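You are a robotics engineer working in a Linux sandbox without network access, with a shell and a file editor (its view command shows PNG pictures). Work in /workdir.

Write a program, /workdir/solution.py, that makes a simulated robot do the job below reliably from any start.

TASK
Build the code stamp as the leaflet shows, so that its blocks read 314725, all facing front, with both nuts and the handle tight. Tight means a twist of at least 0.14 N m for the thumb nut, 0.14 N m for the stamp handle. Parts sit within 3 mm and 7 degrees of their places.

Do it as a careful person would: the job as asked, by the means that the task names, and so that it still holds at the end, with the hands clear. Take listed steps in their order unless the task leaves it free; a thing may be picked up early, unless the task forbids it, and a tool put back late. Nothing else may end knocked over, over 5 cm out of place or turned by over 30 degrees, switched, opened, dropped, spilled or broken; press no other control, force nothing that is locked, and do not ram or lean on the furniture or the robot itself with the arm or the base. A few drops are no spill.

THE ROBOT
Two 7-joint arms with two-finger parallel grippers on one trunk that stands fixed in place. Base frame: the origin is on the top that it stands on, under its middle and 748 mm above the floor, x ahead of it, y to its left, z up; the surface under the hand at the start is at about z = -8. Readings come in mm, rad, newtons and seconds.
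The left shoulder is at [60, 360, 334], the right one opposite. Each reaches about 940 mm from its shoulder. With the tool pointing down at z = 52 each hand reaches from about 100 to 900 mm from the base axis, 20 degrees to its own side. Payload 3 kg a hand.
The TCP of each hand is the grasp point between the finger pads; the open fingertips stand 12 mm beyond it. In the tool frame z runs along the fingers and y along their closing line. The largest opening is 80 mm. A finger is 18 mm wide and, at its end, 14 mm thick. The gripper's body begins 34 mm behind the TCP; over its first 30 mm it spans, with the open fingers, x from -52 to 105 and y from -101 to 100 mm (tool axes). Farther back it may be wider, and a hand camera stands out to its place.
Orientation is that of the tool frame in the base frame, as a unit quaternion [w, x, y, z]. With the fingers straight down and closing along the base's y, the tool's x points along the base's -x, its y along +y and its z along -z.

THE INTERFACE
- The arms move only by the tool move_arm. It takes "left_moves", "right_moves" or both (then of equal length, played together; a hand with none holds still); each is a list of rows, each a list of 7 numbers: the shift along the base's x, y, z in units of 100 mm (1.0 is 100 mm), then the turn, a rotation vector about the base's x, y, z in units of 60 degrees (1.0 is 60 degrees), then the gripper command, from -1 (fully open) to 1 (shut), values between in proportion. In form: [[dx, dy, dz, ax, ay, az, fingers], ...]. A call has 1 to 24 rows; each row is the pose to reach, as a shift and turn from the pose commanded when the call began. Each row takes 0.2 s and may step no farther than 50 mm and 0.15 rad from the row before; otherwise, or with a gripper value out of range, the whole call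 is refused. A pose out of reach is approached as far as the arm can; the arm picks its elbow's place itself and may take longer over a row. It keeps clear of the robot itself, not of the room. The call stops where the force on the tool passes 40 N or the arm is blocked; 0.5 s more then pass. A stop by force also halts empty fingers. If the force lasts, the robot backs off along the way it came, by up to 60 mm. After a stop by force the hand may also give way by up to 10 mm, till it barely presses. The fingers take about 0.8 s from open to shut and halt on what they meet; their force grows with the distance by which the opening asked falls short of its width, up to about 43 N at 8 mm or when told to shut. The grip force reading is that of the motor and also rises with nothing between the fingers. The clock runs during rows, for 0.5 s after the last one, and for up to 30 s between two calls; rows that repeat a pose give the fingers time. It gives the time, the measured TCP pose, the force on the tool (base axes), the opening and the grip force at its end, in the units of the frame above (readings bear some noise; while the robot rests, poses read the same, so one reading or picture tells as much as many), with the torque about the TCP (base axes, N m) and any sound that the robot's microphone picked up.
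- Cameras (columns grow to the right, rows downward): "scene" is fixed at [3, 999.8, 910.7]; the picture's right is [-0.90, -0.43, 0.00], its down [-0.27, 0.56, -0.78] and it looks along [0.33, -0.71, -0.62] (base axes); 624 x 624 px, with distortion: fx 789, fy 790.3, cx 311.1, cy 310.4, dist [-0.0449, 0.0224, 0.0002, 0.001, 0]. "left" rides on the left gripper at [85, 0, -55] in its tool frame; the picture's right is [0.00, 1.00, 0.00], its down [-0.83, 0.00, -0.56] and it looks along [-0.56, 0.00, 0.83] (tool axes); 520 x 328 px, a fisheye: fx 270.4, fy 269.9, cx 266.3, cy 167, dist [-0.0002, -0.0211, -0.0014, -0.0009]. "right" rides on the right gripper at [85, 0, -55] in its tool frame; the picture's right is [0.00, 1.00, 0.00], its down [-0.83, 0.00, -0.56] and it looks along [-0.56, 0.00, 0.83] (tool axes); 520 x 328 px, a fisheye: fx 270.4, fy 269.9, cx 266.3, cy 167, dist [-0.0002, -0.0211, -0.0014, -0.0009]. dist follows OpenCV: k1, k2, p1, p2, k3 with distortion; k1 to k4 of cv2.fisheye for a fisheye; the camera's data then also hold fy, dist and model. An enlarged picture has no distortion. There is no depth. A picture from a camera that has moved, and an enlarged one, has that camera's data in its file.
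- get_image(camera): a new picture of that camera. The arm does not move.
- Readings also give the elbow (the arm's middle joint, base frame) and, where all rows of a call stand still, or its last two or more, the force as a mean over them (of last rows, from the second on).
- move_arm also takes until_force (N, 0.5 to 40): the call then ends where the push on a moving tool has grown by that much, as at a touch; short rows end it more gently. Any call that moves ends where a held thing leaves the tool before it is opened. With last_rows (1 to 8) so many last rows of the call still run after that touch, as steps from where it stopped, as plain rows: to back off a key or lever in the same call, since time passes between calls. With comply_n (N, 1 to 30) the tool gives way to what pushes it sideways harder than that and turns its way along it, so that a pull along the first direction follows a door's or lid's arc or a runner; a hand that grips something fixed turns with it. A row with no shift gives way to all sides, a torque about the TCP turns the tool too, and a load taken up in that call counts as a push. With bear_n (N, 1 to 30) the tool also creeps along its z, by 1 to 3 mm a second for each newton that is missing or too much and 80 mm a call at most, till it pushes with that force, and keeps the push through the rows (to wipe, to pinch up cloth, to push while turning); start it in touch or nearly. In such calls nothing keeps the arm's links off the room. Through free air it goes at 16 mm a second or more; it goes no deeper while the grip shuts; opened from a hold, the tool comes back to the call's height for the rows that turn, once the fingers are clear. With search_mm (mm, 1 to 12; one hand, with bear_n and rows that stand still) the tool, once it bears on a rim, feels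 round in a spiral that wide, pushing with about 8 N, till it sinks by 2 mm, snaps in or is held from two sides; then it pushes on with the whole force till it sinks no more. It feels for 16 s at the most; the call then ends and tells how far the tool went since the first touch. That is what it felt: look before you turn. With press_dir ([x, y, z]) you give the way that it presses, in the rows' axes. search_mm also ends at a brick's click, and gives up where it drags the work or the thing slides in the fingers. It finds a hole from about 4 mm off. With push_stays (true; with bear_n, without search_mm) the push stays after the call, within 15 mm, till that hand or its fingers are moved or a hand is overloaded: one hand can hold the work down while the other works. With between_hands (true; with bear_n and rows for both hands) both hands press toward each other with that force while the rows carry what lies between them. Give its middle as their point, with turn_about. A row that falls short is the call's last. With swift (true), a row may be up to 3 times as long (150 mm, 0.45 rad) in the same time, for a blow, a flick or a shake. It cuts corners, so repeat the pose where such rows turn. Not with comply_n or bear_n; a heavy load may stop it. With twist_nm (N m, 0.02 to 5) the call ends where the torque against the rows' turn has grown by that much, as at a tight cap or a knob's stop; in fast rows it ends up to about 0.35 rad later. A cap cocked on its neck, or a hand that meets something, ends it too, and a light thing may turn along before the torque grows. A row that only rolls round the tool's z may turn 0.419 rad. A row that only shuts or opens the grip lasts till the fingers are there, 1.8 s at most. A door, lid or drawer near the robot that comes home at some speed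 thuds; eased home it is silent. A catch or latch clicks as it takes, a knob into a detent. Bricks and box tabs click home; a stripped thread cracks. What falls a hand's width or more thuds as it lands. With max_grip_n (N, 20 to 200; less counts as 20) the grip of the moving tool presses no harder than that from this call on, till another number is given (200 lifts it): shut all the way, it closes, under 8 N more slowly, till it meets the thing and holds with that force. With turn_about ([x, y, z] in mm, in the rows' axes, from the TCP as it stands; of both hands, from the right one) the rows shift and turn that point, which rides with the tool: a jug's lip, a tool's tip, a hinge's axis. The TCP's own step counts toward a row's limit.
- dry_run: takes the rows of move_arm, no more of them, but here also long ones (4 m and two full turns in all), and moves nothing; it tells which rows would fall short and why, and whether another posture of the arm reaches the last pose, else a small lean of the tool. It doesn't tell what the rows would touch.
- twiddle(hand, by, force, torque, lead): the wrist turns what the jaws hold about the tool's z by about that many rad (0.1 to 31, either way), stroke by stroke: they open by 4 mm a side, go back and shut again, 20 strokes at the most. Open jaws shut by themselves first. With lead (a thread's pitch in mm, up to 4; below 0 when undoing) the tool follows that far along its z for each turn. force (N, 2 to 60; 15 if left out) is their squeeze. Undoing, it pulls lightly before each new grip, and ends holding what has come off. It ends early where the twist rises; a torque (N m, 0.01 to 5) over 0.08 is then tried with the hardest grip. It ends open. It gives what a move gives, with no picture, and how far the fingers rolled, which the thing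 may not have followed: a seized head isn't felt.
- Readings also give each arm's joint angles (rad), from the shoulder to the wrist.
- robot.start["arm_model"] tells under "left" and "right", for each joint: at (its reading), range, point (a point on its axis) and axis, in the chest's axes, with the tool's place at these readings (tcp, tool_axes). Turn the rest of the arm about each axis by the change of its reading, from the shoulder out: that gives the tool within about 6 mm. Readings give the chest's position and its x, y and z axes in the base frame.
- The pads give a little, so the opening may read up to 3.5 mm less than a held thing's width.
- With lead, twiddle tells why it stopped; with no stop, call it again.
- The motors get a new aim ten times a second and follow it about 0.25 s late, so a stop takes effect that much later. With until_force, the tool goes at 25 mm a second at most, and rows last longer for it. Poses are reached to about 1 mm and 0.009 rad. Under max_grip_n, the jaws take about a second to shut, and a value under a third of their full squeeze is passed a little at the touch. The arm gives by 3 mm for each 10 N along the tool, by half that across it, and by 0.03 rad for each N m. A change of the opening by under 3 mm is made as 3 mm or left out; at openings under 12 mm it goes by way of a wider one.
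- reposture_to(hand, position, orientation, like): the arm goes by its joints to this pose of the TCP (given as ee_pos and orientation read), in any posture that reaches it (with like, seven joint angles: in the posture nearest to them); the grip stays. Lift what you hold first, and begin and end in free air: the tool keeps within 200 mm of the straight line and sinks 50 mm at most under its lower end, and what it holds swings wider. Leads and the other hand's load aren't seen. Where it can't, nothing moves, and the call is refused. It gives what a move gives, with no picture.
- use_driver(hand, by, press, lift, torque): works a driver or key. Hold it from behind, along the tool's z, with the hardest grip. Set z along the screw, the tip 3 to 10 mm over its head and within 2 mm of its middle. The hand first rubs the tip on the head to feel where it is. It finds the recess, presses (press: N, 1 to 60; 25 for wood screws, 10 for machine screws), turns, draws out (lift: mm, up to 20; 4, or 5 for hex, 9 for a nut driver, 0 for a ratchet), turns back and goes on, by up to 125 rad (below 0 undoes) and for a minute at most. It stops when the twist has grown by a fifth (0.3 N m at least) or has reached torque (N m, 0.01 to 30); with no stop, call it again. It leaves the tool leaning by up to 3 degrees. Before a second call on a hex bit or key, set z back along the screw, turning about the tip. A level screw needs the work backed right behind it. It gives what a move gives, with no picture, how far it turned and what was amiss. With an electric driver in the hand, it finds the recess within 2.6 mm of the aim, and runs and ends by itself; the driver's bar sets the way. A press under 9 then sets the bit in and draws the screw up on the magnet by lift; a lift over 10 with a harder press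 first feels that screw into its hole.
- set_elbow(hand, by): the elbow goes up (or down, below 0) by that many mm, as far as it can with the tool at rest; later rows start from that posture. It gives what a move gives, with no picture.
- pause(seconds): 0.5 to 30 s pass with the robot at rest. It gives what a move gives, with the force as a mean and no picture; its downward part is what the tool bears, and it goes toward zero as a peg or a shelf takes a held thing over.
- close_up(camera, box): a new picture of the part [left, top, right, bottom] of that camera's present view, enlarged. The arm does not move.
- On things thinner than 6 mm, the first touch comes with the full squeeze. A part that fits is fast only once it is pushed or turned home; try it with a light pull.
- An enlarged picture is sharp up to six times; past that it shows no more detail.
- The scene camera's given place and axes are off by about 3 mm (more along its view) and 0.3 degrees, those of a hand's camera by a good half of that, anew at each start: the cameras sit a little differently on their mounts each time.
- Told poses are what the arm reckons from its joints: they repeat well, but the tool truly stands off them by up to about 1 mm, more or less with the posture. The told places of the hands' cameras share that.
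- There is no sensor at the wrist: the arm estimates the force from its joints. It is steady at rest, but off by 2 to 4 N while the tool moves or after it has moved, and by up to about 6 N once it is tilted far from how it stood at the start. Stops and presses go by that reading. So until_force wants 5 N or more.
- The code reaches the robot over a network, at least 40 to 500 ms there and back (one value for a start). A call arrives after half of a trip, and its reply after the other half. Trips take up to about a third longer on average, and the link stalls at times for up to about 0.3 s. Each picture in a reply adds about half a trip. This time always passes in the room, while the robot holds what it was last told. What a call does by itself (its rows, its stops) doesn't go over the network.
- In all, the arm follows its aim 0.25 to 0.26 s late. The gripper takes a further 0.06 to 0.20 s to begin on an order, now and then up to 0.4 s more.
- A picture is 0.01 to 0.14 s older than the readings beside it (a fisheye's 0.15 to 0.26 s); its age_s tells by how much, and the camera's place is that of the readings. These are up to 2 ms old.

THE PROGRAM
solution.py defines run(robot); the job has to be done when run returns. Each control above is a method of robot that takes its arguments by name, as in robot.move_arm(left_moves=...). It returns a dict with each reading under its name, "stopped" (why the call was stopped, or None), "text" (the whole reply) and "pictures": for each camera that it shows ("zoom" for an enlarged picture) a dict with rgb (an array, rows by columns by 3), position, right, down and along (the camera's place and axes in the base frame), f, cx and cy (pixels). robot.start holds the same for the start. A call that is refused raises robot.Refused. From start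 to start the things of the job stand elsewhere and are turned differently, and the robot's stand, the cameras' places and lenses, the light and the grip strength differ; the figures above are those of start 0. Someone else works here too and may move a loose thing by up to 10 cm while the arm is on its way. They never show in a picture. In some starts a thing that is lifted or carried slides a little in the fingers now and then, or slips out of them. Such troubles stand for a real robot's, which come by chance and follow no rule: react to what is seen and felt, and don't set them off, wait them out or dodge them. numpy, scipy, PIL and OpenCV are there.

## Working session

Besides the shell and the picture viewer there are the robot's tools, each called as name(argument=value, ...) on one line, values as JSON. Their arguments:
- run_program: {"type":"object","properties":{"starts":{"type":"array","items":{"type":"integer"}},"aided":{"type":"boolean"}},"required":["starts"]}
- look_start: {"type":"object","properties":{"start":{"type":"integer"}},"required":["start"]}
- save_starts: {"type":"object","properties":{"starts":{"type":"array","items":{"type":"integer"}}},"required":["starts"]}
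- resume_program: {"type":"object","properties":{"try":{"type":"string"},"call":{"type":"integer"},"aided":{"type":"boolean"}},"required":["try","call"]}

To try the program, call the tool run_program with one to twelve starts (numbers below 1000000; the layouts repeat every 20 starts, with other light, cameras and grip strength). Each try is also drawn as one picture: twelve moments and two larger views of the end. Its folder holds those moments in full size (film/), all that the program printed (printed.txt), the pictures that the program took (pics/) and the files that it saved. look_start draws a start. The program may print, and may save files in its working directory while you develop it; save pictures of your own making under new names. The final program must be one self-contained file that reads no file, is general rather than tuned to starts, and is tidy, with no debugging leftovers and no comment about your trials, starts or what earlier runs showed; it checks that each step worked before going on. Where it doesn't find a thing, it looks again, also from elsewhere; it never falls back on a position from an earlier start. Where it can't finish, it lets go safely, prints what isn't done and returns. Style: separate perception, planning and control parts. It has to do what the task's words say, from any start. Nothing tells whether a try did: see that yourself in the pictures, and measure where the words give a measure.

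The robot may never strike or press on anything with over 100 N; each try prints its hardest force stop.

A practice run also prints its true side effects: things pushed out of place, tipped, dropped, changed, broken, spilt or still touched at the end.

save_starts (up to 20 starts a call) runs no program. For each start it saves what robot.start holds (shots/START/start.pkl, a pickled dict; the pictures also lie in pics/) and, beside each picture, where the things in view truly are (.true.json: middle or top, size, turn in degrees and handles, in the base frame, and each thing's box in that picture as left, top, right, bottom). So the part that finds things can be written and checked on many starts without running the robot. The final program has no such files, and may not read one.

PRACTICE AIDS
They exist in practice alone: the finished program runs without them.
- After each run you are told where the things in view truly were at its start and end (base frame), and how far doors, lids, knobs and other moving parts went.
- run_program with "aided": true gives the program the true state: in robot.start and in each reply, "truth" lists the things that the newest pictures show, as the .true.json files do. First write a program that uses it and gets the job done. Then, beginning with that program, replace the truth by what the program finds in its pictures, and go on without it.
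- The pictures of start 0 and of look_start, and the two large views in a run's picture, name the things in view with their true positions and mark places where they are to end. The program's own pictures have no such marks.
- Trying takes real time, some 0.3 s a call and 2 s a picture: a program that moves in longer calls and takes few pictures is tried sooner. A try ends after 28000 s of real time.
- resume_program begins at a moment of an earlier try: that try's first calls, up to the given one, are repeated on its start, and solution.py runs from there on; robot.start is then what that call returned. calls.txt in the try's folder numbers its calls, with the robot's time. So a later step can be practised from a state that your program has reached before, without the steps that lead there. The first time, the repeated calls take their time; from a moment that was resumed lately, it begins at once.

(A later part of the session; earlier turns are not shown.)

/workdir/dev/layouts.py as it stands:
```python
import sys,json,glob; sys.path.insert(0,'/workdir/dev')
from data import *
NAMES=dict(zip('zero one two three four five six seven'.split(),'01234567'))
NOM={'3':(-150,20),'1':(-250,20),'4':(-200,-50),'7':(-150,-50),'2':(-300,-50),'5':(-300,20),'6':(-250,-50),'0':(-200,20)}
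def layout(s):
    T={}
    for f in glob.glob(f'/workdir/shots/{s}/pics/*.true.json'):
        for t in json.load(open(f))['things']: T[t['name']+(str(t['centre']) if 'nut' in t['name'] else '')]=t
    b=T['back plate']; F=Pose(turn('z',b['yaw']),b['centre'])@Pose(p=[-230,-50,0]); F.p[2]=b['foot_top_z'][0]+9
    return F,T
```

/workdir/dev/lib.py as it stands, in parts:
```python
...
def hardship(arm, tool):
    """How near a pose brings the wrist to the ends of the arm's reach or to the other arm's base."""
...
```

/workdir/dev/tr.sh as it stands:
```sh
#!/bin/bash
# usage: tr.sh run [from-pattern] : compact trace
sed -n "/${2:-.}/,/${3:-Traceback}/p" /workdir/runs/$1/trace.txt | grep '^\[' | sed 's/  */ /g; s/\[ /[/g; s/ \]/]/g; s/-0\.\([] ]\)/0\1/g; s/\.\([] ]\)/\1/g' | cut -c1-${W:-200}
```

run_program(starts=[67,68,69,65,62,76,79,71,70,77])

```text
start 67: the program ran to its end; ended at 1103 s after 590 calls; force stops 0; side effects: none; picture: runs/035_start67/film.png
truly, at the start (base frame, mm): number one block middle [315.0, 337.0, 24.0], turned -98.0 degrees; number two block middle [253.0, 397.0, 24.0], turned -98.0 degrees; number three block middle [301.0, 238.0, 24.0], turned -98.0 degrees; number four block middle [239.0, 298.0, 24.0], turned -98.0 degrees; number five block middle [322.0, 387.0, 24.0], turned -98.0 degrees; number seven block middle [232.0, 248.0, 24.0], turned -98.0 degrees; back plate middle [277.0, -142.0, 28.0], turned -98.0 degrees; thumb nut middle [198.0, -60.0, 16.0], turned -98.0 degrees; thumb nut middle [190.0, -119.0, 16.0], turned -98.0 degrees; stamp handle middle [179.0, -194.0, 44.0], turned -98.0 degrees; leaflet middle [557.0, 50.0, 129.0], turned -98.0 degrees; red t-shirt middle [417.0,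 584.0, 33.0], its own corners (two of the hem, then the upper outer ends) [[352.0, 600.0, 2.0], [411.0, 585.0, 2.0], [439.0, 490.0, 3.0], [370.0, 653.0, 1.0]], the middle of its top edge [515.0, 546.0, 2.0], 19% lying open; returns basket middle [425.0, 574.0, 29.0], turned -98.0 degrees; stamp kit board middle [290.0, 88.0, 10.0], turned -98.0 degrees; stamp frame middle [260.0, 93.0, 37.0], turned -98.0 degrees; number zero block middle [308.0, 288.0, 24.0], turned -98.0 degrees
truly, at the end (base frame, mm): number one block middle [265.0, 123.0, 26.0], turned -98.0 degrees; number two block middle [256.0, 64.0, 26.0], turned -98.0 degrees; number three block middle [267.0, 143.0, 26.0], turned -98.0 degrees; number four block middle [261.0, 104.0, 26.0], turned -98.0 degrees; number five block middle [253.0, 44.0, 26.0], turned -98.0 degrees; number seven block middle [259.0, 84.0, 26.0], turned -98.0 degrees; back plate middle [261.0, 94.0, 52.0], turned -98.0 degrees; thumb nut middle [270.0, 166.0, 58.0], turned 80.0 degrees; thumb nut middle [250.0, 20.0, 57.0], turned 61.0 degrees; stamp handle middle [179.0, -194.0, 44.0], turned -98.0 degrees
Trying to install the left thumb nut: it doesn't run down its thread: the arm was blocked (arm near the robot's body); the commanded pose is now the measured one
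Trying to tighten the left thumb nut: it isn't where it was
Trying to tighten the left thumb nut: it isn't where it was
Trying to tighten the left thumb nut: it isn't where it was
Trying to tighten the left thumb nut: it isn't where it was
Trying to tighten the left thumb nut: it isn't where it was
Trying to tighten the left thumb nut: it isn't where it was
Trying to tighten the left thumb nut: it isn't where it was
Trying to tighten the left thumb nut: it isn't where it was
Trying to tighten the left thumb nut: it isn't where it was
Trying to tighten the left thumb nut: it isn't where it was
Stopped: all attempts to tighten the left thumb nut failed.
Not done: the left thumb nut isn't tight; the handle isn't fitted.

start 68: the program ran to its end; ended at 1277 s after 551 calls; force stops 0; side effects: none; picture: runs/035_start68/film.png
truly, at the start (base frame, mm): number one block middle [279.0, 231.0, 20.0], turned -90.0 degrees; number two block middle [210.0, 281.0, 20.0], turned -90.0 degrees; number three block middle [279.0, 131.0, 20.0], turned -90.0 degrees; number four block middle [209.0, 181.0, 20.0], turned -90.0 degrees; number five block middle [280.0, 281.0, 20.0], turned -90.0 degrees; number seven block middle [209.0, 131.0, 20.0], turned -90.0 degrees; back plate middle [306.0, -250.0, 24.0], turned -90.0 degrees; thumb nut middle [216.0, -179.0, 12.0], turned -90.0 degrees; thumb nut middle [216.0, -239.0, 12.0], turned -90.0 degrees; stamp handle middle [216.0, -314.0, 40.0], turned -90.0 degrees; leaflet middle [557.0, -21.0, 125.0], turned -90.0 degrees; number zero block middle [279.0, 181.0, 20.0], turned -90.0 degrees; red t-shirt middle [347.0, 488.0, 29.0], its own corners (two of the hem, then the upper outer ends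) [[280.0, 495.0, -3.0], [341.0, 488.0, -2.0], [381.0, 398.0, -1.0], [291.0, 551.0, -3.0]], the middle of its top edge [449.0, 464.0, -2.0], 19% lying open; number six block middle [209.0, 231.0, 20.0], turned -90.0 degrees; stamp kit board middle [288.0, -20.0, 6.0], turned -90.0 degrees; returns basket middle [356.0, 480.0, 25.0], turned -90.0 degrees
truly, at the end (base frame, mm): number one block middle [258.0, 11.0, 22.0], turned -90.0 degrees; number two block middle [258.0, -49.0, 22.0], turned -90.0 degrees; number three block middle [257.0, 31.0, 22.0], turned -90.0 degrees; number four block middle [258.0, -9.0, 22.0], turned -90.0 degrees; number five block middle [257.0, -69.0, 22.0], turned -90.0 degrees; number seven block middle [258.0, -29.0, 22.0], turned -90.0 degrees; back plate middle [258.0, -19.0, 48.0], turned -90.0 degrees; thumb nut middle [258.0, 55.0, 54.0], turned -131.0 degrees; thumb nut middle [257.0, -93.0, 53.0], turned 65.0 degrees; stamp handle middle [258.0, -19.0, 82.0], turned -36.0 degrees
The stamp is built and reads 314725.

start 69: the program ran to its end; ended at 786 s after 447 calls; force stops 0; side effects: none; picture: runs/035_start69/film.png
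truly, at the start (base frame, mm): number one block middle [341.0, 336.0, 20.0], turned -103.0 degrees; number two block middle [285.0, 401.0, 20.0], turned -103.0 degrees; number three block middle [318.0, 239.0, 20.0], turned -103.0 degrees; number four block middle [262.0, 304.0, 20.0], turned -103.0 degrees; number five block middle [353.0, 385.0, 20.0], turned -103.0 degrees; number seven block middle [250.0, 255.0, 20.0], turned -103.0 degrees; back plate middle [259.0, -138.0, 23.0], turned -103.0 degrees; thumb nut middle [188.0, -49.0, 11.0], turned -103.0 degrees; thumb nut middle [174.0, -107.0, 11.0], turned -103.0 degrees; stamp handle middle [157.0, -180.0, 39.0], turned -103.0 degrees; leaflet middle [555.0, 28.0, 124.0], turned -103.0 degrees; red t-shirt middle [466.0, 572.0, 28.0], its own corners (two of the hem, then the upper outer ends) [[401.0, 594.0, -3.0], [459.0, 574.0, -3.0], [478.0, 476.0, -1.0], [425.0, 646.0, -3.0]], the middle of its top edge [560.0, 525.0, -3.0], 19% lying open; returns basket middle [472.0, 562.0, 24.0], turned -103.0 degrees; number zero block middle [330.0, 287.0, 20.0], turned -103.0 degrees; stamp kit board middle [293.0, 91.0, 6.0], turned -103.0 degrees; number six block middle [273.0, 352.0, 20.0], turned -103.0 degrees
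truly, at the end (base frame, mm): number one block middle [270.0, 127.0, 22.0], turned -103.0 degrees; number two block middle [256.0, 69.0, 22.0], turned -103.0 degrees; number three block middle [275.0, 146.0, 22.0], turned -104.0 degrees; number four block middle [266.0, 108.0, 22.0], turned -103.0 degrees; number five block middle [252.0, 49.0, 22.0], turned -105.0 degrees; number seven block middle [261.0, 88.0, 22.0], turned -103.0 degrees; back plate middle [263.0, 98.0, 47.0], turned -103.0 degrees; thumb nut middle [183.0, -81.0, 11.0], turned 52.0 degrees; thumb nut middle [281.0, 170.0, 54.0], turned 168.0 degrees; stamp handle middle [157.0, -180.0, 39.0], turned -103.0 degrees; stamp frame middle [264.0, 98.0, 32.0], turned -103.0 degrees; stamp kit board middle [293.0, 91.0, 6.0], turned -103.0 degrees; number zero block middle [330.0, 287.0, 20.0], turned -103.0 degrees; number six block middle [273.0, 352.0, 20.0], turned -103.0 degrees; leaflet middle [555.0, 28.0, 124.0], turned -103.0 degrees; returns basket middle [472.0, 562.0, 24.0], turned -103.0 degrees
Trying to install the left thumb nut: the left arm was stopped: stopped in row 5 (left hand): the held thing left the tool; the commanded pose is now the measured one
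Trying to install the left thumb nut: it isn't between the fingers
Trying to install the left thumb nut: the left arm was stopped: stopped in row 6 (left hand): the held thing left the tool; the commanded pose is now the measured one
Trying to install the left thumb nut: it isn't seen in its place
Trying to install the left thumb nut: there is no clear way for the arm
Trying to install the left thumb nut: there is no clear way for the arm
Trying to install the left thumb nut: there is no clear way for the arm
Trying to install the left thumb nut: there is no clear way for the arm
Trying to install the left thumb nut: there is no clear way for the arm
Trying to install the left thumb nut: there is no clear way for the arm
Stopped: all attempts to install the left thumb nut failed.
Stopped: there is no clear way for the arm.
Not done: the left thumb nut isn't fitted; the right thumb nut isn't fitted; the handle isn't fitted.

start 65: the program ran to its end; ended at 1291 s after 556 calls; force stops 0; side effects: none; picture: runs/035_start65/film.png
truly, at the start (base frame, mm): number one block middle [303.0, 259.0, 27.0], turned -79.0 degrees; number three block middle [322.0, 161.0, 27.0], turned -79.0 degrees; number four block middle [244.0, 197.0, 27.0], turned -79.0 degrees; number five block middle [311.0, 291.0, 27.0], turned 96.0 degrees; number seven block middle [253.0, 148.0, 27.0], turned -79.0 degrees; back plate middle [423.0, -207.0, 31.0], turned -79.0 degrees; thumb nut middle [321.0, -155.0, 19.0], turned -79.0 degrees; thumb nut middle [332.0, -214.0, 19.0], turned -79.0 degrees; stamp handle middle [346.0, -287.0, 47.0], turned -79.0 degrees; leaflet middle [614.0, 108.0, 132.0], turned -79.0 degrees; red t-shirt middle [320.0,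 526.0, 36.0], its own corners (two of the hem, then the upper outer ends) [[252.0, 519.0, 5.0], [314.0, 524.0, 5.0], [370.0, 443.0, 6.0], [252.0, 576.0, 4.0]], the middle of its top edge [425.0, 522.0, 5.0], 19% lying open; number zero block middle [313.0, 210.0, 27.0], turned -79.0 degrees; returns basket middle [330.0, 519.0, 32.0], turned -79.0 degrees; number six block middle [234.0, 246.0, 27.0], turned -79.0 degrees; stamp frame middle [330.0, 10.0, 40.0], turned -79.0 degrees; stamp kit board middle [360.0, 16.0, 13.0], turned -79.0 degrees
truly, at the end (base frame, mm): number one block middle [324.0, 40.0, 29.0], turned -79.0 degrees; number two block middle [337.0, -19.0, 29.0], turned -79.0 degrees; number three block middle [320.0, 59.0, 29.0], turned -79.0 degrees; number four block middle [328.0, 20.0, 29.0], turned -79.0 degrees; number five block middle [340.0, -39.0, 29.0], turned -79.0 degrees; number seven block middle [332.0, 1.0, 29.0], turned -79.0 degrees; back plate middle [331.0, 10.0, 55.0], turned -79.0 degrees; thumb nut middle [345.0, -63.0, 60.0], turned -15.0 degrees; thumb nut middle [316.0, 83.0, 61.0], turned 10.0 degrees; stamp handle middle [331.0, 10.0, 89.0], turned -75.0 degrees
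The stamp is built and reads 314725.

start 62: the program ran to its end; ended at 572 s after 401 calls; force stops 0; side effects: none; picture: runs/035_start62/film.png
truly, at the start (base frame, mm): number one block middle [335.0, 179.0, 18.0], turned -92.0 degrees; number two block middle [268.0, 232.0, 18.0], turned -92.0 degrees; number three block middle [331.0, 79.0, 18.0], turned -92.0 degrees; number four block middle [263.0, 132.0, 18.0], turned -92.0 degrees; number five block middle [338.0, 229.0, 18.0], turned -92.0 degrees; number seven block middle [261.0, 82.0, 18.0], turned -92.0 degrees; back plate middle [345.0, -302.0, 22.0], turned -92.0 degrees; thumb nut middle [258.0, -228.0, 10.0], turned -92.0 degrees; thumb nut middle [269.0, -308.0, 10.0], turned 93.0 degrees; stamp handle middle [252.0, -363.0, 38.0], turned -92.0 degrees; leaflet middle [604.0, -83.0, 123.0], turned -92.0 degrees; number zero block middle [333.0, 129.0, 18.0], turned -92.0 degrees; red t-shirt middle [413.0, 434.0, 27.0], its own corners (two of the hem, then the upper outer ends) [[346.0, 444.0, -5.0], [406.0, 435.0, -4.0], [443.0, 343.0, -3.0], [359.0, 499.0, -5.0]], the middle of its top edge [514.0, 406.0, -4.0], 19% lying open; stamp frame middle [305.0, -70.0, 31.0], turned -92.0 degrees; returns basket middle [421.0, 426.0, 23.0], turned -92.0 degrees; stamp kit board middle [335.0, -71.0, 4.0], turned -92.0 degrees
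truly, at the end (base frame, mm): number one block middle [306.0, -41.0, 20.0], turned -93.0 degrees; number two block middle [268.0, 232.0, 18.0], turned -92.0 degrees; number three block middle [307.0, -20.0, 20.0], turned -93.0 degrees; number four block middle [382.0, -14.0, 18.0], turned -100.0 degrees; number five block middle [338.0, 229.0, 18.0], turned -92.0 degrees; number seven block middle [261.0, 82.0, 18.0], turned -92.0 degrees; back plate middle [345.0, -302.0, 22.0], turned -92.0 degrees; thumb nut middle [258.0, -228.0, 10.0], turned -92.0 degrees; thumb nut middle [269.0, -308.0, 10.0], turned 93.0 degrees; stamp handle middle [252.0, -363.0, 38.0], turned -92.0 degrees
Stopped: all attempts to install the block 4 failed.
Not done: the block 4 isn't fitted; the block 7 isn't fitted; the block 2 isn't fitted; the block 5 isn't fitted; the back plate isn't fitted; the left thumb nut isn't fitted; the right thumb nut isn't fitted; the handle isn't fitted.

start 76: the program ran to its end; ended at 1373 s after 614 calls; force stops 0; side effects: none; picture: runs/035_start76/film.png
truly, at the start (base frame, mm): number one block middle [386.0, 228.0, 21.0], turned -101.0 degrees; number two block middle [327.0, 290.0, 21.0], turned -101.0 degrees; number three block middle [368.0, 129.0, 21.0], turned -101.0 degrees; number four block middle [308.0, 191.0, 21.0], turned -101.0 degrees; number five block middle [395.0, 277.0, 21.0], turned -101.0 degrees; number seven block middle [316.0, 124.0, 21.0], turned 147.0 degrees; back plate middle [328.0, -250.0, 24.0], turned -101.0 degrees; thumb nut middle [252.0, -164.0, 12.0], turned -101.0 degrees; thumb nut middle [241.0, -223.0, 12.0], turned -101.0 degrees; stamp handle middle [227.0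, -297.0, 40.0], turned -101.0 degrees; number zero block middle [377.0, 179.0, 21.0], turned -101.0 degrees; leaflet middle [615.0, -69.0, 125.0], turned -101.0 degrees; number six block middle [317.0, 241.0, 21.0], turned -101.0 degrees; stamp frame middle [321.0, -14.0, 33.0], turned -101.0 degrees; red t-shirt middle [499.0, 470.0, 29.0], its own corners (two of the hem, then the upper outer ends) [[434.0, 488.0, -2.0], [492.0, 471.0, -2.0], [516.0, 375.0, 0.0], [454.0, 541.0, -2.0]], the middle of its top edge [595.0, 428.0, -2.0], 19% lying open; stamp kit board middle [350.0, -20.0, 7.0], turned -101.0 degrees
truly, at the end (base frame, mm): number one block middle [326.0, 15.0, 23.0], turned -100.0 degrees; number two block middle [315.0, -44.0, 23.0], turned -100.0 degrees; number three block middle [330.0, 35.0, 23.0], turned -100.0 degrees; number four block middle [323.0, -5.0, 23.0], turned -100.0 degrees; number five block middle [311.0, -64.0, 23.0], turned -100.0 degrees; number seven block middle [318.0, -24.0, 23.0], turned -100.0 degrees; back plate middle [320.0, -14.0, 48.0], turned -101.0 degrees; thumb nut middle [334.0, 59.0, 54.0], turned 91.0 degrees; thumb nut middle [307.0, -87.0, 54.0], turned 19.0 degrees; stamp handle middle [320.0, -14.0, 82.0], turned -75.0 degrees
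Trying to install the block 2: the right arm was stopped: stopped in row 5 (right hand): the held thing left the tool; the commanded pose is now the measured one
Trying to install the left thumb nut: the left arm was stopped: stopped in row 7 (left hand): the held thing left the tool; the commanded pose is now the measured one
Trying to install the left thumb nut: it isn't between the fingers
Trying to install the right thumb nut: the frame isn't where it was
The stamp is built and reads 314725.

start 79: the program ran to its end; ended at 1267 s after 777 calls; force stops 0; side effects: none; picture: runs/035_start79/film.png
truly, at the start (base frame, mm): number one block middle [377.0, 167.0, 23.0], turned -98.0 degrees; number two block middle [315.0, 226.0, 23.0], turned -98.0 degrees; number three block middle [363.0, 68.0, 23.0], turned -98.0 degrees; number four block middle [301.0, 127.0, 23.0], turned -98.0 degrees; number five block middle [384.0, 217.0, 23.0], turned -98.0 degrees; number seven block middle [294.0, 78.0, 23.0], turned -98.0 degrees; back plate middle [340.0, -312.0, 27.0], turned -98.0 degrees; thumb nut middle [260.0, -230.0, 15.0], turned -98.0 degrees; thumb nut middle [266.0, -311.0, 15.0], turned -95.0 degrees; stamp handle middle [241.0, -364.0, 43.0], turned -98.0 degrees; leaflet middle [619.0, -120.0, 128.0], turned -98.0 degrees; stamp kit board middle [352.0, -82.0, 9.0], turned -98.0 degrees; stamp frame middle [322.0, -78.0, 36.0], turned -98.0 degrees; red t-shirt middle [479.0, 414.0, 32.0], its own corners (two of the hem, then the upper outer ends) [[413.0, 430.0, 1.0], [473.0, 415.0, 1.0], [500.0, 320.0, 2.0], [432.0, 483.0, 0.0]], the middle of its top edge [577.0, 376.0, 1.0], 19% lying open; returns basket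 middle [487.0, 404.0, 28.0], turned -98.0 degrees; number zero block middle [370.0, 118.0, 23.0], turned -98.0 degrees
truly, at the end (base frame, mm): number one block middle [327.0, -48.0, 25.0], turned -98.0 degrees; number two block middle [318.0, -107.0, 25.0], turned -99.0 degrees; number three block middle [330.0, -28.0, 25.0], turned -98.0 degrees; number four block middle [324.0, -68.0, 25.0], turned -98.0 degrees; number five block middle [315.0, -126.0, 25.0], turned -98.0 degrees; number seven block middle [321.0, -87.0, 25.0], turned -98.0 degrees; back plate middle [323.0, -78.0, 51.0], turned -98.0 degrees; thumb nut middle [312.0, -151.0, 57.0], turned 67.0 degrees; thumb nut middle [333.0, -4.0, 57.0], turned -109.0 degrees; stamp handle middle [323.0, -78.0, 85.0], turned -7.0 degrees
Trying to install the left thumb nut: the left arm was stopped: stopped in row 17 (left hand): the held thing left the tool; the commanded pose is now the measured one
Trying to install the right thumb nut: the left hand finds no way to move it
The stamp is built and reads 314725.

start 71: the program ran to its end; ended at 1159 s after 617 calls; force stops 0; side effects: none; picture: runs/035_start71/film.png
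truly, at the start (base frame, mm): number one block middle [359.0, 182.0, 27.0], turned -93.0 degrees; number two block middle [292.0, 236.0, 27.0], turned -93.0 degrees; number three block middle [354.0, 82.0, 27.0], turned -93.0 degrees; number four block middle [287.0, 136.0, 27.0], turned -93.0 degrees; number five block middle [363.0, 253.0, 27.0], turned 177.0 degrees; number seven block middle [284.0, 86.0, 27.0], turned -93.0 degrees; back plate middle [363.0, -299.0, 31.0], turned -93.0 degrees; thumb nut middle [277.0, -224.0, 19.0], turned -93.0 degrees; thumb nut middle [274.0, -284.0, 19.0], turned -93.0 degrees; stamp handle middle [270.0, -359.0, 47.0], turned -93.0 degrees; leaflet middle [625.0, -83.0, 132.0], turned -93.0 degrees; number zero block middle [356.0, 132.0, 27.0], turned -93.0 degrees; number six block middle [289.0, 186.0, 27.0], turned -93.0 degrees; red t-shirt middle [440.0, 437.0, 36.0], its own corners (two of the hem, then the upper outer ends) [[372.0, 447.0, 5.0], [433.0, 437.0, 5.0], [469.0, 345.0, 6.0], [386.0, 502.0, 4.0]], the middle of its top edge [540.0, 407.0, 5.0], 19% lying open; returns basket middle [448.0, 428.0, 32.0], turned -93.0 degrees; stamp kit board middle [356.0, -68.0, 13.0], turned -93.0 degrees
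truly, at the end (base frame, mm): number one block middle [328.0, -37.0, 29.0], turned -93.0 degrees; number two block middle [324.0, -96.0, 29.0], turned -93.0 degrees; number three block middle [329.0, -16.0, 29.0], turned -93.0 degrees; number four block middle [327.0, -56.0, 29.0], turned -93.0 degrees; number five block middle [454.0, 274.0, 20.0], turned 138.0 degrees; number seven block middle [325.0, -77.0, 29.0], turned -93.0 degrees; back plate middle [363.0, -299.0, 31.0], turned -93.0 degrees; thumb nut middle [277.0, -224.0, 19.0], turned -93.0 degrees; thumb nut middle [274.0, -284.0, 19.0], turned -93.0 degrees; stamp handle middle [270.0, -359.0, 47.0], turned -93.0 degrees
Trying to install the block 3: the right arm was stopped: stopped in row 8 (right hand): the held thing left the tool; the commanded pose is now the measured one
Trying to install the block 5: it isn't between the fingers
Trying to install the block 5: the right hand finds no way to move it
Trying to install the block 5: the left hand finds no way to move it
Trying to install the block 5: the right hand finds no way to move it
Trying to install the block 5: the left hand finds no way to move it
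Trying to install the block 5: the right hand finds no way to move it
Trying to install the block 5: the left hand finds no way to move it
Trying to install the block 5: the right hand finds no way to move it
Trying to install the block 5: the left hand finds no way to move it
Trying to install the block 5: the right hand finds no way to move it
Stopped: all attempts to install the block 5 failed.
Not done: the block 5 isn't fitted; the back plate isn't fitted; the left thumb nut isn't fitted; the right thumb nut isn't fitted; the handle isn't fitted.

start 70: the program ran to its end; ended at 794 s after 562 calls; force stops 0; side effects: none; picture: runs/035_start70/film.png
truly, at the start (base frame, mm): number one block middle [325.0, 313.0, 20.0], turned -87.0 degrees; number two block middle [253.0, 360.0, 20.0], turned -87.0 degrees; number three block middle [329.0, 213.0, 20.0], turned -87.0 degrees; number four block middle [257.0, 260.0, 20.0], turned -87.0 degrees; number five block middle [323.0, 363.0, 20.0], turned -87.0 degrees; number seven block middle [260.0, 210.0, 20.0], turned -87.0 degrees; back plate middle [376.0, -165.0, 24.0], turned -87.0 degrees; thumb nut middle [283.0, -99.0, 12.0], turned -87.0 degrees; thumb nut middle [286.0, -159.0, 12.0], turned -87.0 degrees; stamp handle middle [289.0, -234.0, 40.0], turned -87.0 degrees; leaflet middle [616.0, 76.0, 125.0], turned -87.0 degrees; stamp frame middle [316.0, 62.0, 33.0], turned -87.0 degrees; stamp kit board middle [346.0, 64.0, 6.0], turned -87.0 degrees; red t-shirt middle [380.0, 574.0, 29.0], its own corners (two of the hem, then the upper outer ends) [[312.0, 577.0, -3.0], [373.0, 574.0, -2.0], [418.0, 485.0, -1.0], [320.0, 634.0, -3.0]], the middle of its top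 edge [483.0, 555.0, -2.0], 19% lying open; returns basket middle [389.0, 566.0, 25.0], turned -87.0 degrees; number zero block middle [327.0, 263.0, 20.0], turned -87.0 degrees
truly, at the end (base frame, mm): number one block middle [315.0, 91.0, 22.0], turned -87.0 degrees; number two block middle [317.0, 32.0, 22.0], turned -87.0 degrees; number three block middle [314.0, 111.0, 22.0], turned -87.0 degrees; number four block middle [316.0, 72.0, 22.0], turned -87.0 degrees; number five block middle [318.0, 12.0, 22.0], turned -88.0 degrees; number seven block middle [316.0, 52.0, 22.0], turned -87.0 degrees; back plate middle [316.0, 61.0, 48.0], turned -87.0 degrees; thumb nut middle [283.0, -99.0, 12.0], turned -87.0 degrees; thumb nut middle [286.0, -159.0, 12.0], turned -87.0 degrees; stamp handle middle [289.0, -234.0, 40.0], turned -87.0 degrees; stamp frame middle [316.0, 62.0, 33.0], turned -87.0 degrees; stamp kit board middle [346.0, 64.0, 6.0], turned -87.0 degrees; leaflet middle [616.0, 76.0, 125.0], turned -87.0 degrees; number zero block middle [327.0, 263.0, 20.0], turned -87.0 degrees; number six block middle [255.0, 310.0, 20.0], turned -87.0 degrees
Trying to install the back plate: it isn't where it was
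Trying to install the back plate: it isn't where it was
Trying to install the back plate: it isn't where it was
Trying to install the back plate: it isn't where it was
Trying to install the back plate: the frame isn't where it was
While clearing the hand: the left arm was stopped: stopped in row 5 (left hand): the held thing left the tool; the commanded pose is now the measured one
Trying to install the back plate: the left arm was stopped: stopped in row 4 (left hand): the held thing left the tool; the commanded pose is now the measured one
Trying to install the back plate: the left hand finds no way to move it
Trying to install the left thumb nut: it isn't where it was
Trying to install the left thumb nut: it isn't where it was
Trying to install the left thumb nut: it isn't where it was
Trying to install the left thumb nut: it isn't where it was
Trying to install the left thumb nut: it isn't where it was
Trying to install the left thumb nut: it isn't where it was
dev stop

start 77: the program ran to its end; ended at 1338 s after 750 calls; force stops 0; side effects: none; picture: runs/035_start77/film.png
truly, at the start (base frame, mm): number one block middle [304.0, 256.0, 27.0], turned -83.0 degrees; number two block middle [228.0, 298.0, 27.0], turned -83.0 degrees; number three block middle [316.0, 157.0, 27.0], turned -83.0 degrees; number four block middle [240.0, 198.0, 27.0], turned -83.0 degrees; number five block middle [298.0, 306.0, 27.0], turned -83.0 degrees; number seven block middle [246.0, 149.0, 27.0], turned -83.0 degrees; back plate middle [391.0, -217.0, 30.0], turned -83.0 degrees; thumb nut middle [293.0, -158.0, 18.0], turned -83.0 degrees; thumb nut middle [306.0, -201.0, 18.0], turned -175.0 degrees; stamp handle middle [310.0, -292.0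, 46.0], turned -83.0 degrees; leaflet middle [611.0, 42.0, 131.0], turned -83.0 degrees; red t-shirt middle [339.0, 521.0, 35.0], its own corners (two of the hem, then the upper outer ends) [[271.0, 519.0, 4.0], [332.0, 520.0, 4.0], [383.0, 435.0, 6.0], [275.0, 576.0, 4.0]], the middle of its top edge [443.0, 510.0, 4.0], 19% lying open; returns basket middle [348.0, 514.0, 31.0], turned -83.0 degrees; number zero block middle [310.0, 207.0, 27.0], turned -83.0 degrees; stamp kit board middle [344.0, 9.0, 13.0], turned -83.0 degrees; stamp frame middle [314.0, 6.0, 39.0], turned -83.0 degrees
truly, at the end (base frame, mm): number one block middle [310.0, 36.0, 29.0], turned -83.0 degrees; number two block middle [318.0, -23.0, 29.0], turned -83.0 degrees; number three block middle [308.0, 56.0, 29.0], turned -83.0 degrees; number four block middle [313.0, 16.0, 29.0], turned -83.0 degrees; number five block middle [320.0, -44.0, 29.0], turned -83.0 degrees; number seven block middle [315.0, -4.0, 29.0], turned -83.0 degrees; back plate middle [313.0, 6.0, 54.0], turned -83.0 degrees; thumb nut middle [305.0, 80.0, 61.0], turned 105.0 degrees; thumb nut middle [323.0, -67.0, 60.0], turned 73.0 degrees; stamp handle middle [310.0, -292.0, 46.0], turned -83.0 degrees; stamp frame middle [314.0, 6.0, 39.0], turned -83.0 degrees; stamp kit board middle [344.0, 9.0, 13.0], turned -83.0 degrees; number zero block middle [310.0, 207.0, 27.0], turned -83.0 degrees; leaflet middle [611.0, 42.0, 131.0], turned -83.0 degrees; number six block middle [234.0, 248.0, 27.0], turned -83.0 degrees
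Trying to install the block 2: the right arm was stopped: fell short
Trying to install the block 2: the right hand finds no way to move it
Trying to tighten the left thumb nut: there is no clear way for the arm
Trying to tighten the left thumb nut: there is no clear way for the arm
Trying to tighten the left thumb nut: there is no clear way for the arm
Trying to tighten the left thumb nut: there is no clear way for the arm
Trying to tighten the left thumb nut: there is no clear way for the arm
Trying to tighten the left thumb nut: there is no clear way for the arm
Trying to tighten the left thumb nut: there is no clear way for the arm
Trying to tighten the left thumb nut: there is no clear way for the arm
Trying to tighten the left thumb nut: there is no clear way for the arm
Trying to tighten the left thumb nut: there is no clear way for the arm
Stopped: all attempts to tighten the left thumb nut failed.
Stopped: there is no clear way for the arm.
Not done: the left thumb nut isn't tight; the handle isn't fitted.
```

```bash
cd /workdir
cat > dev/t.sh <<'E'
#!/bin/bash
# usage: t.sh run from to : trace with repeats folded
W=${W:-170} /workdir/dev/tr.sh "$@" | sed 's/ [0-9.]*s$//; s/the commanded pose is now.*one//; s/row [0-9]*: //' | awk '{k=$0; sub(/^\[[0-9]+\|[0-9]+s\]/,"",k); if(k==p){n++} else {if(n)printf " x%d",n+1; n=0; printf "\n%s",$0}; p=k} END{print ""}'
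E
chmod +x dev/t.sh; echo "### 62"; dev/t.sh 035_start62 "install block 4" | head -22; echo "### 67"; dev/t.sh 035_start67 "install left thumb" | head -64; grep -h raise_elbow runs/035_*/trace.txt | sed 's/  */ /g' | cut -c1-90 | sed -n '1,12p'
```

```text
### 62

[135|200s] ===== 3 install block 4
[143|208s] measure#25 block 4 [-199.5 -50.9 -2.3][-0.1 0 0.2] q0.76
[145|208s] plan right j[0.3 0.9] final=False cost0.1 w24 pick87.0,[0 0 0] place80.0,[0 0 0] target[60 75 -3.1][-0.1 0 -7.3]
[150|218s] remeasure#26 [-199.9 -51.1 -2.8][-0.1 0.2 0.1] d[-0.1 0.4 -0.5] q0.88
[157|231s] measure_held#27 d[-0.6 0.4 -0.9][-0.2 -0.4 -0.1] q0.85 gap23.4
[159|235s] feel short 1.1 [0.4 0.4 1] F[1 1.7 1.2] gap23.4 gf35.8
[164|244s] raise_elbow right [-0.677 -0.613 0.342 1.854 0.204 1.861 -0.33]
[173|256s] measure#29 block 4 [60.1 75.5 -3][-0.1 0 -7] q0.77
[175|256s] plan left j[0.4 0.7] final=False cost0.1 w24 pick-100.0,[0 -5 0] place-100.0,[0 -5 0] target[0 75 -3.1][-0.1 0 -7.3]
[180|266s] remeasure#30 [60.4 75.7 -3.7][0 1.4 -7] d[0.1 -0.3 -0.6] q0.87
[187|276s] measure_held#31 d[0.3 -0.3 -0.3][-0.2 0.5 0.1] q0.77 gap23.4
[189|281s] feel short 0.7 [0 0 0.7] F[-3.1 0.7 -3] gap23.4 gf36.2
[199|293s] measure#33 block 4 [0.2 75.3 -3.4][0.1 0 172.5] q0.85
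[201|293s] plan left j[0.2 0.7] final=False cost0.1 w24 pick-100.0,[0 0 0] place-100.0,[0 0 0] target[0 75 -3.1][-0.1 0 -7.3]
[206|302s] remeasure#34 [0.5 75 -3.6][0 -1 -7.6] d[-0.2 -0.3 -0.2] q0.92
[213|312s] measure_held#35 d[0.4 -0.2 -0.5][-0.1 0.3 -0.3] q0.88 gap23.4
[215|316s] feel short 0.5 [-0.4 0 0.2] F[-2.4 -0.3 -0.8] gap23.4 gf35.3
[225|327s] measure#37 block 4 [-0.2 74.8 -3.2][-0.1 0 -8.4] q0.72
[227|327s] plan left j[0.5 0.4] final=False cost0.1 w24 pick-101.0,[0 0 0] place-100.0,[0 0 0] target[60 75 -3.1][-0.1 0 -7.3]
[232|337s] remeasure#38 [-0.1 74.6 -3.7][0 0.9 -8.2] d[-0.1 -0.1 -0.5] q0.77
[239|348s] measure_held#39 d[0.2 0 0][-0.5 0.6 0.1] q0.87 gap23.4
### 67

[352|489s] ===== 8 install left thumb nut
[360|497s] measure#63 left thumb nut [159.5 -39.5 -11.3][0 0 -22.6] q0.82
[362|497s] dry joint 4 at its end (1 is at the shoulder) x14
[380|497s] plan left j[-0.2 1.3] final=True cost1.8 w26 pick-136.0,[0 15 0] place-53.0,[0 15 0] target[-74 0 30.5][0 0 60]
[385|504s] remeasure#64 [160.1 -40.1 -12.9][0.1 0.1 -22.6] d[-0.7 -0.5 -1.6] q0.94
[392|516s] measure_seat #65 [-1.6 0 -0.1][0 0 0]
[396|519s] measure_held#66 d[1 0.2 -0.6][0 0.3 0] q0.89 gap25.2
[398|524s] feel short 7.7 [-0.1 -0.5 7.6] F[0.9 -1 -1] gap24.9 gf19.9
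[406|532s] remeasure#67 [-73.4 -0.1 36.6][-0.1 0.6 0.1] d[0 0 0.5] q0.96
[409|535s] measure_on_axis#68 [-73.5 -0.3 36.8][-0.1 0.3 0] q0.98
[410|551s] twiddle 15.1 the arm was blocked (arm near the robot's body); the commanded pose is now the measur ['stops so far: 1', 'fingers rolled: 1.745', 'strokes: 2'] [
[410|551s] ODD twiddle {'stops so far': 1}
[412|552s] measure_on_axis#69 [-72.7 -0.1 36.5][-0.3 0.6 0] q0.96
[412|552s] SETBACK it doesn't run down its thread: the arm was blocked (arm near the robot's body); 
[416|560s] ODD set_elbow {'left hand out of reach, approached as far as the arm can': 'row 1', 'stops so far': 1}
[416|560s] raise_elbow left [-2.487 0.642 2.719 1.845 -0.262 1.883 0.225]
[425|571s] measure#71 left thumb nut [-72.7 0 36.9][0 0 -125.8] q0.94
[431|576s] remeasure#72 [-72.6 -0.3 37][0.2 0 -0.1] d[-0.4 -0.1 0.1] q0.94
[434|580s] measure_on_axis#73 [-73 -0.6 36.6][0.1 0 0] q0.97
[435|632s] twiddle 15.1 None ['stops so far: 1', 'fingers rolled: 15.08', 'strokes: 6'] [-72.7 -0.3 41][179.8 -0.3 -114.3] 38.9
[437|632s] measure_on_axis#74 [-72.7 -0.2 34.6][-0.2 0.3 0] q0.97
[438|691s] twiddle 15.1 None ['stops so far: 1', 'fingers rolled: 15.08', 'strokes: 6'] [-72.6 0.3 38.5][179.6 -0.5 -78.8] 38.9
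[440|692s] measure_on_axis#75 [-72.7 -0.1 32][-0.3 0.2 0] q0.95
[441|710s] twiddle 4.2 None ['stops so far: 1', 'fingers rolled: 4.171', 'strokes: 2'] [-72.6 -0.1 37.9][-179.9 -0.8 -136.8] 38.9
[443|711s] measure_on_axis#76 [-72.6 -0.2 31.6][-0.4 0.4 0] q0.96
[446|714s] remeasure#77 [-72.3 0 31.5][-0.6 0.7 0] d[0.1 -0.3 -0.1] q0.95
[446|714s] ===== 9 install right thumb nut
[450|722s] ODD set_elbow {'right hand out of reach, approached as far as the arm can': 'row 1', 'stops so far': 1}
[450|722s] raise_elbow right [0.126 -0.56 -0.126 1.857 -0.075 1.84 -0.002]
[459|733s] measure#79 right thumb nut [221 -39.8 -11.8][0 0 14.5] q0.90
[461|733s] plan left j[-1.1 2.5] final=True cost0.1 w26 pick-144.0,[0 0 0] place-98.0,[0 0 0] target[74 0 30.5][0 0 60]
[466|738s] remeasure#80 [221.3 -40.2 -12.4][0.2 0.2 14.5] d[-0.4 -0.3 -0.6] q0.97
[473|750s] measure_seat #81 [1.3 -0.1 -0.1][0 0 -0.1]
[477|753s] measure_held#82 d[0 -0.6 0.1][0.3 0 0] q0.87 gap24.9
[479|757s] feel short 8.1 [-0.3 0.1 8.1] F[-0.8 -0.8 0.9] gap24.9 gf20.0
[482|759s] measure_on_axis#83 [73.7 -0.2 36.6][0.3 0.1 60.1] q0.94
[483|820s] twiddle 15.1 None ['stops so far: 1', 'fingers rolled: 15.08', 'strokes: 7'] [74.4 0.2 38.4][-178.9 0.4 -144] 38.9
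[485|821s] measure_on_axis#84 [74 -0.3 34.5][0.3 0.3 60.1] q0.93
[486|872s] twiddle 15.1 None ['stops so far: 1', 'fingers rolled: 15.08', 'strokes: 6'] [74.2 -0.5 36][179.7 0.9 71.3] 38.9
[488|873s] measure_on_axis#85 [74.3 -0.1 32.1][0.1 -0.1 60.1] q0.91
[489|899s] twiddle 5.3 None ['stops so far: 1', 'fingers rolled: 5.306', 'strokes: 3'] [74.1 -0.2 35.1][-179.6 1.2 127.5] 38.9
[491|900s] measure_on_axis#86 [73.7 0.1 31.2][0.3 -0.1 60.1] q0.96
[494|904s] remeasure#87 [73.8 0 31][0.5 -0.4 60.1] d[-0.1 -0.1 -0.2] q0.97
[494|904s] ===== 10 tighten right thumb nut
[498|911s] raise_elbow left [-0.3 -0.559 0.127 1.855 0.073 1.841 -0.175]
[504|918s] remeasure#88 [73.7 -0.3 31.4][0.2 -0.3 0] d[-0.3 0.1 0.4] q0.97
[506|956s] twiddle 8.8 the twist at the wrist rose to the torque asked for ['stops so far: 1', 'fingers rolled: 6.528', 'strokes: 5'] [74.4 -0.3 35.8][-180 -0.5 6.6] 40.0
[509|965s] move_arm 0 None [73.8 -0.7 37.5][180 -0.1 -23.9] 24.9
[510|969s] move_arm 0 None [74 -0.7 37.6][-179.9 0.1 -77.8] 25.2
[512|983s] twiddle 8.8 the twist at the wrist rose to the torque asked for ['stops so far: 1', 'fingers rolled: 0.681', 'strokes: 2'] [74.3 -0.6 37.4][179.9 0 -119.3] 39.
[516|995s] move_arm 0 None [73.6 0.1 37.7][179.9 0.1 -24.5] 25.2
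[517|1000s] move_arm 0 stopped in row 15 (right hand): the torque grew by the amount asked; the commanded po [73.5 -0.2 37.9][-179.6 0 -66.5] 24.9
[519|1046s] twiddle 8.8 the twist at the wrist rose to the torque asked for ['stops so far: 1', 'fingers rolled: 3.159', 'strokes: 6'] [73.8 -0.5 37.8][-179.8 0.2 113.2] 
[522|1053s] move_arm 0 stopped in row 5 (right hand): the torque grew by the amount asked; the commanded pos [74 -0.2 38.1][-180 -0.1 16.6] 25.2
[523|1054s] move_arm 0 stopped in row 3 (right hand): the torque grew by the amount asked; the commanded pos [74 -0.3 38][-180 -0.1 12.4] 25.5
[526|1056s] measure_on_axis#89 [73.5 -0.5 30.7][0.1 -0.1 0] q0.97
[527|1058s] ===== 11 tighten left thumb nut
[533|1062s] remeasure#90 [-74.8 -1.2 31.3][0.1 -0.2 0] d[-0.8 2.6 -0.2] q0.98
[533|1062s] SETBACK it isn't where it was
[539|1066s] remeasure#91 [-74.8 -1.2 31.6][0.2 -0.2 0] d[-0.8 2.6 0.1] q0.97
[539|1066s] SETBACK it isn't where it was
[545|1070s] remeasure#92 [-74.7 -1 31.5][0.2 -0.2 0] d[-0.7 2.5 0] q0.98
[545|1070s] SETBACK it isn't where it was
[2|4s] raise_elbow right [ 0.019 -0.555 -0.065 1.859 -0.035 1.838 -0.045] 0.0s
[38|61s] raise_elbow left [-0.154 -0.557 0.04 1.859 0.024 1.833 -0.112] 0.0s
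[164|244s] raise_elbow right [-0.677 -0.613 0.342 1.854 0.204 1.861 -0.33 ] 0.0s
[2|4s] raise_elbow right [ 0.154 -0.562 -0.145 1.857 -0.08 1.841 0.009] 0.0s
[37|59s] raise_elbow left [-0.457 -0.571 0.222 1.85 0.124 1.852 -0.239] 0.0s
[292|417s] raise_elbow right [-0.417 -0.569 0.197 1.854 0.112 1.847 -0.22 ] 0.0s
[465|1036s] raise_elbow left [-0.257 -0.553 0.105 1.852 0.052 1.843 -0.155] 0.0s
[499|1125s] raise_elbow right [ 0.368 -0.583 -0.272 1.852 -0.157 1.857 0.099] 0.0s
[2|5s] raise_elbow right [ 0.054 -0.557 -0.086 1.857 -0.047 1.838 -0.031] 0.0s
[37|58s] raise_elbow left [-0.291 -0.562 0.122 1.861 0.068 1.834 -0.171] 0.0s
[318|432s] raise_elbow right [-0.487 -0.579 0.239 1.854 0.134 1.85 -0.25 ] 0.0s
[416|560s] raise_elbow left [-2.487 0.642 2.719 1.845 -0.262 1.883 0.225] 0.0s
```

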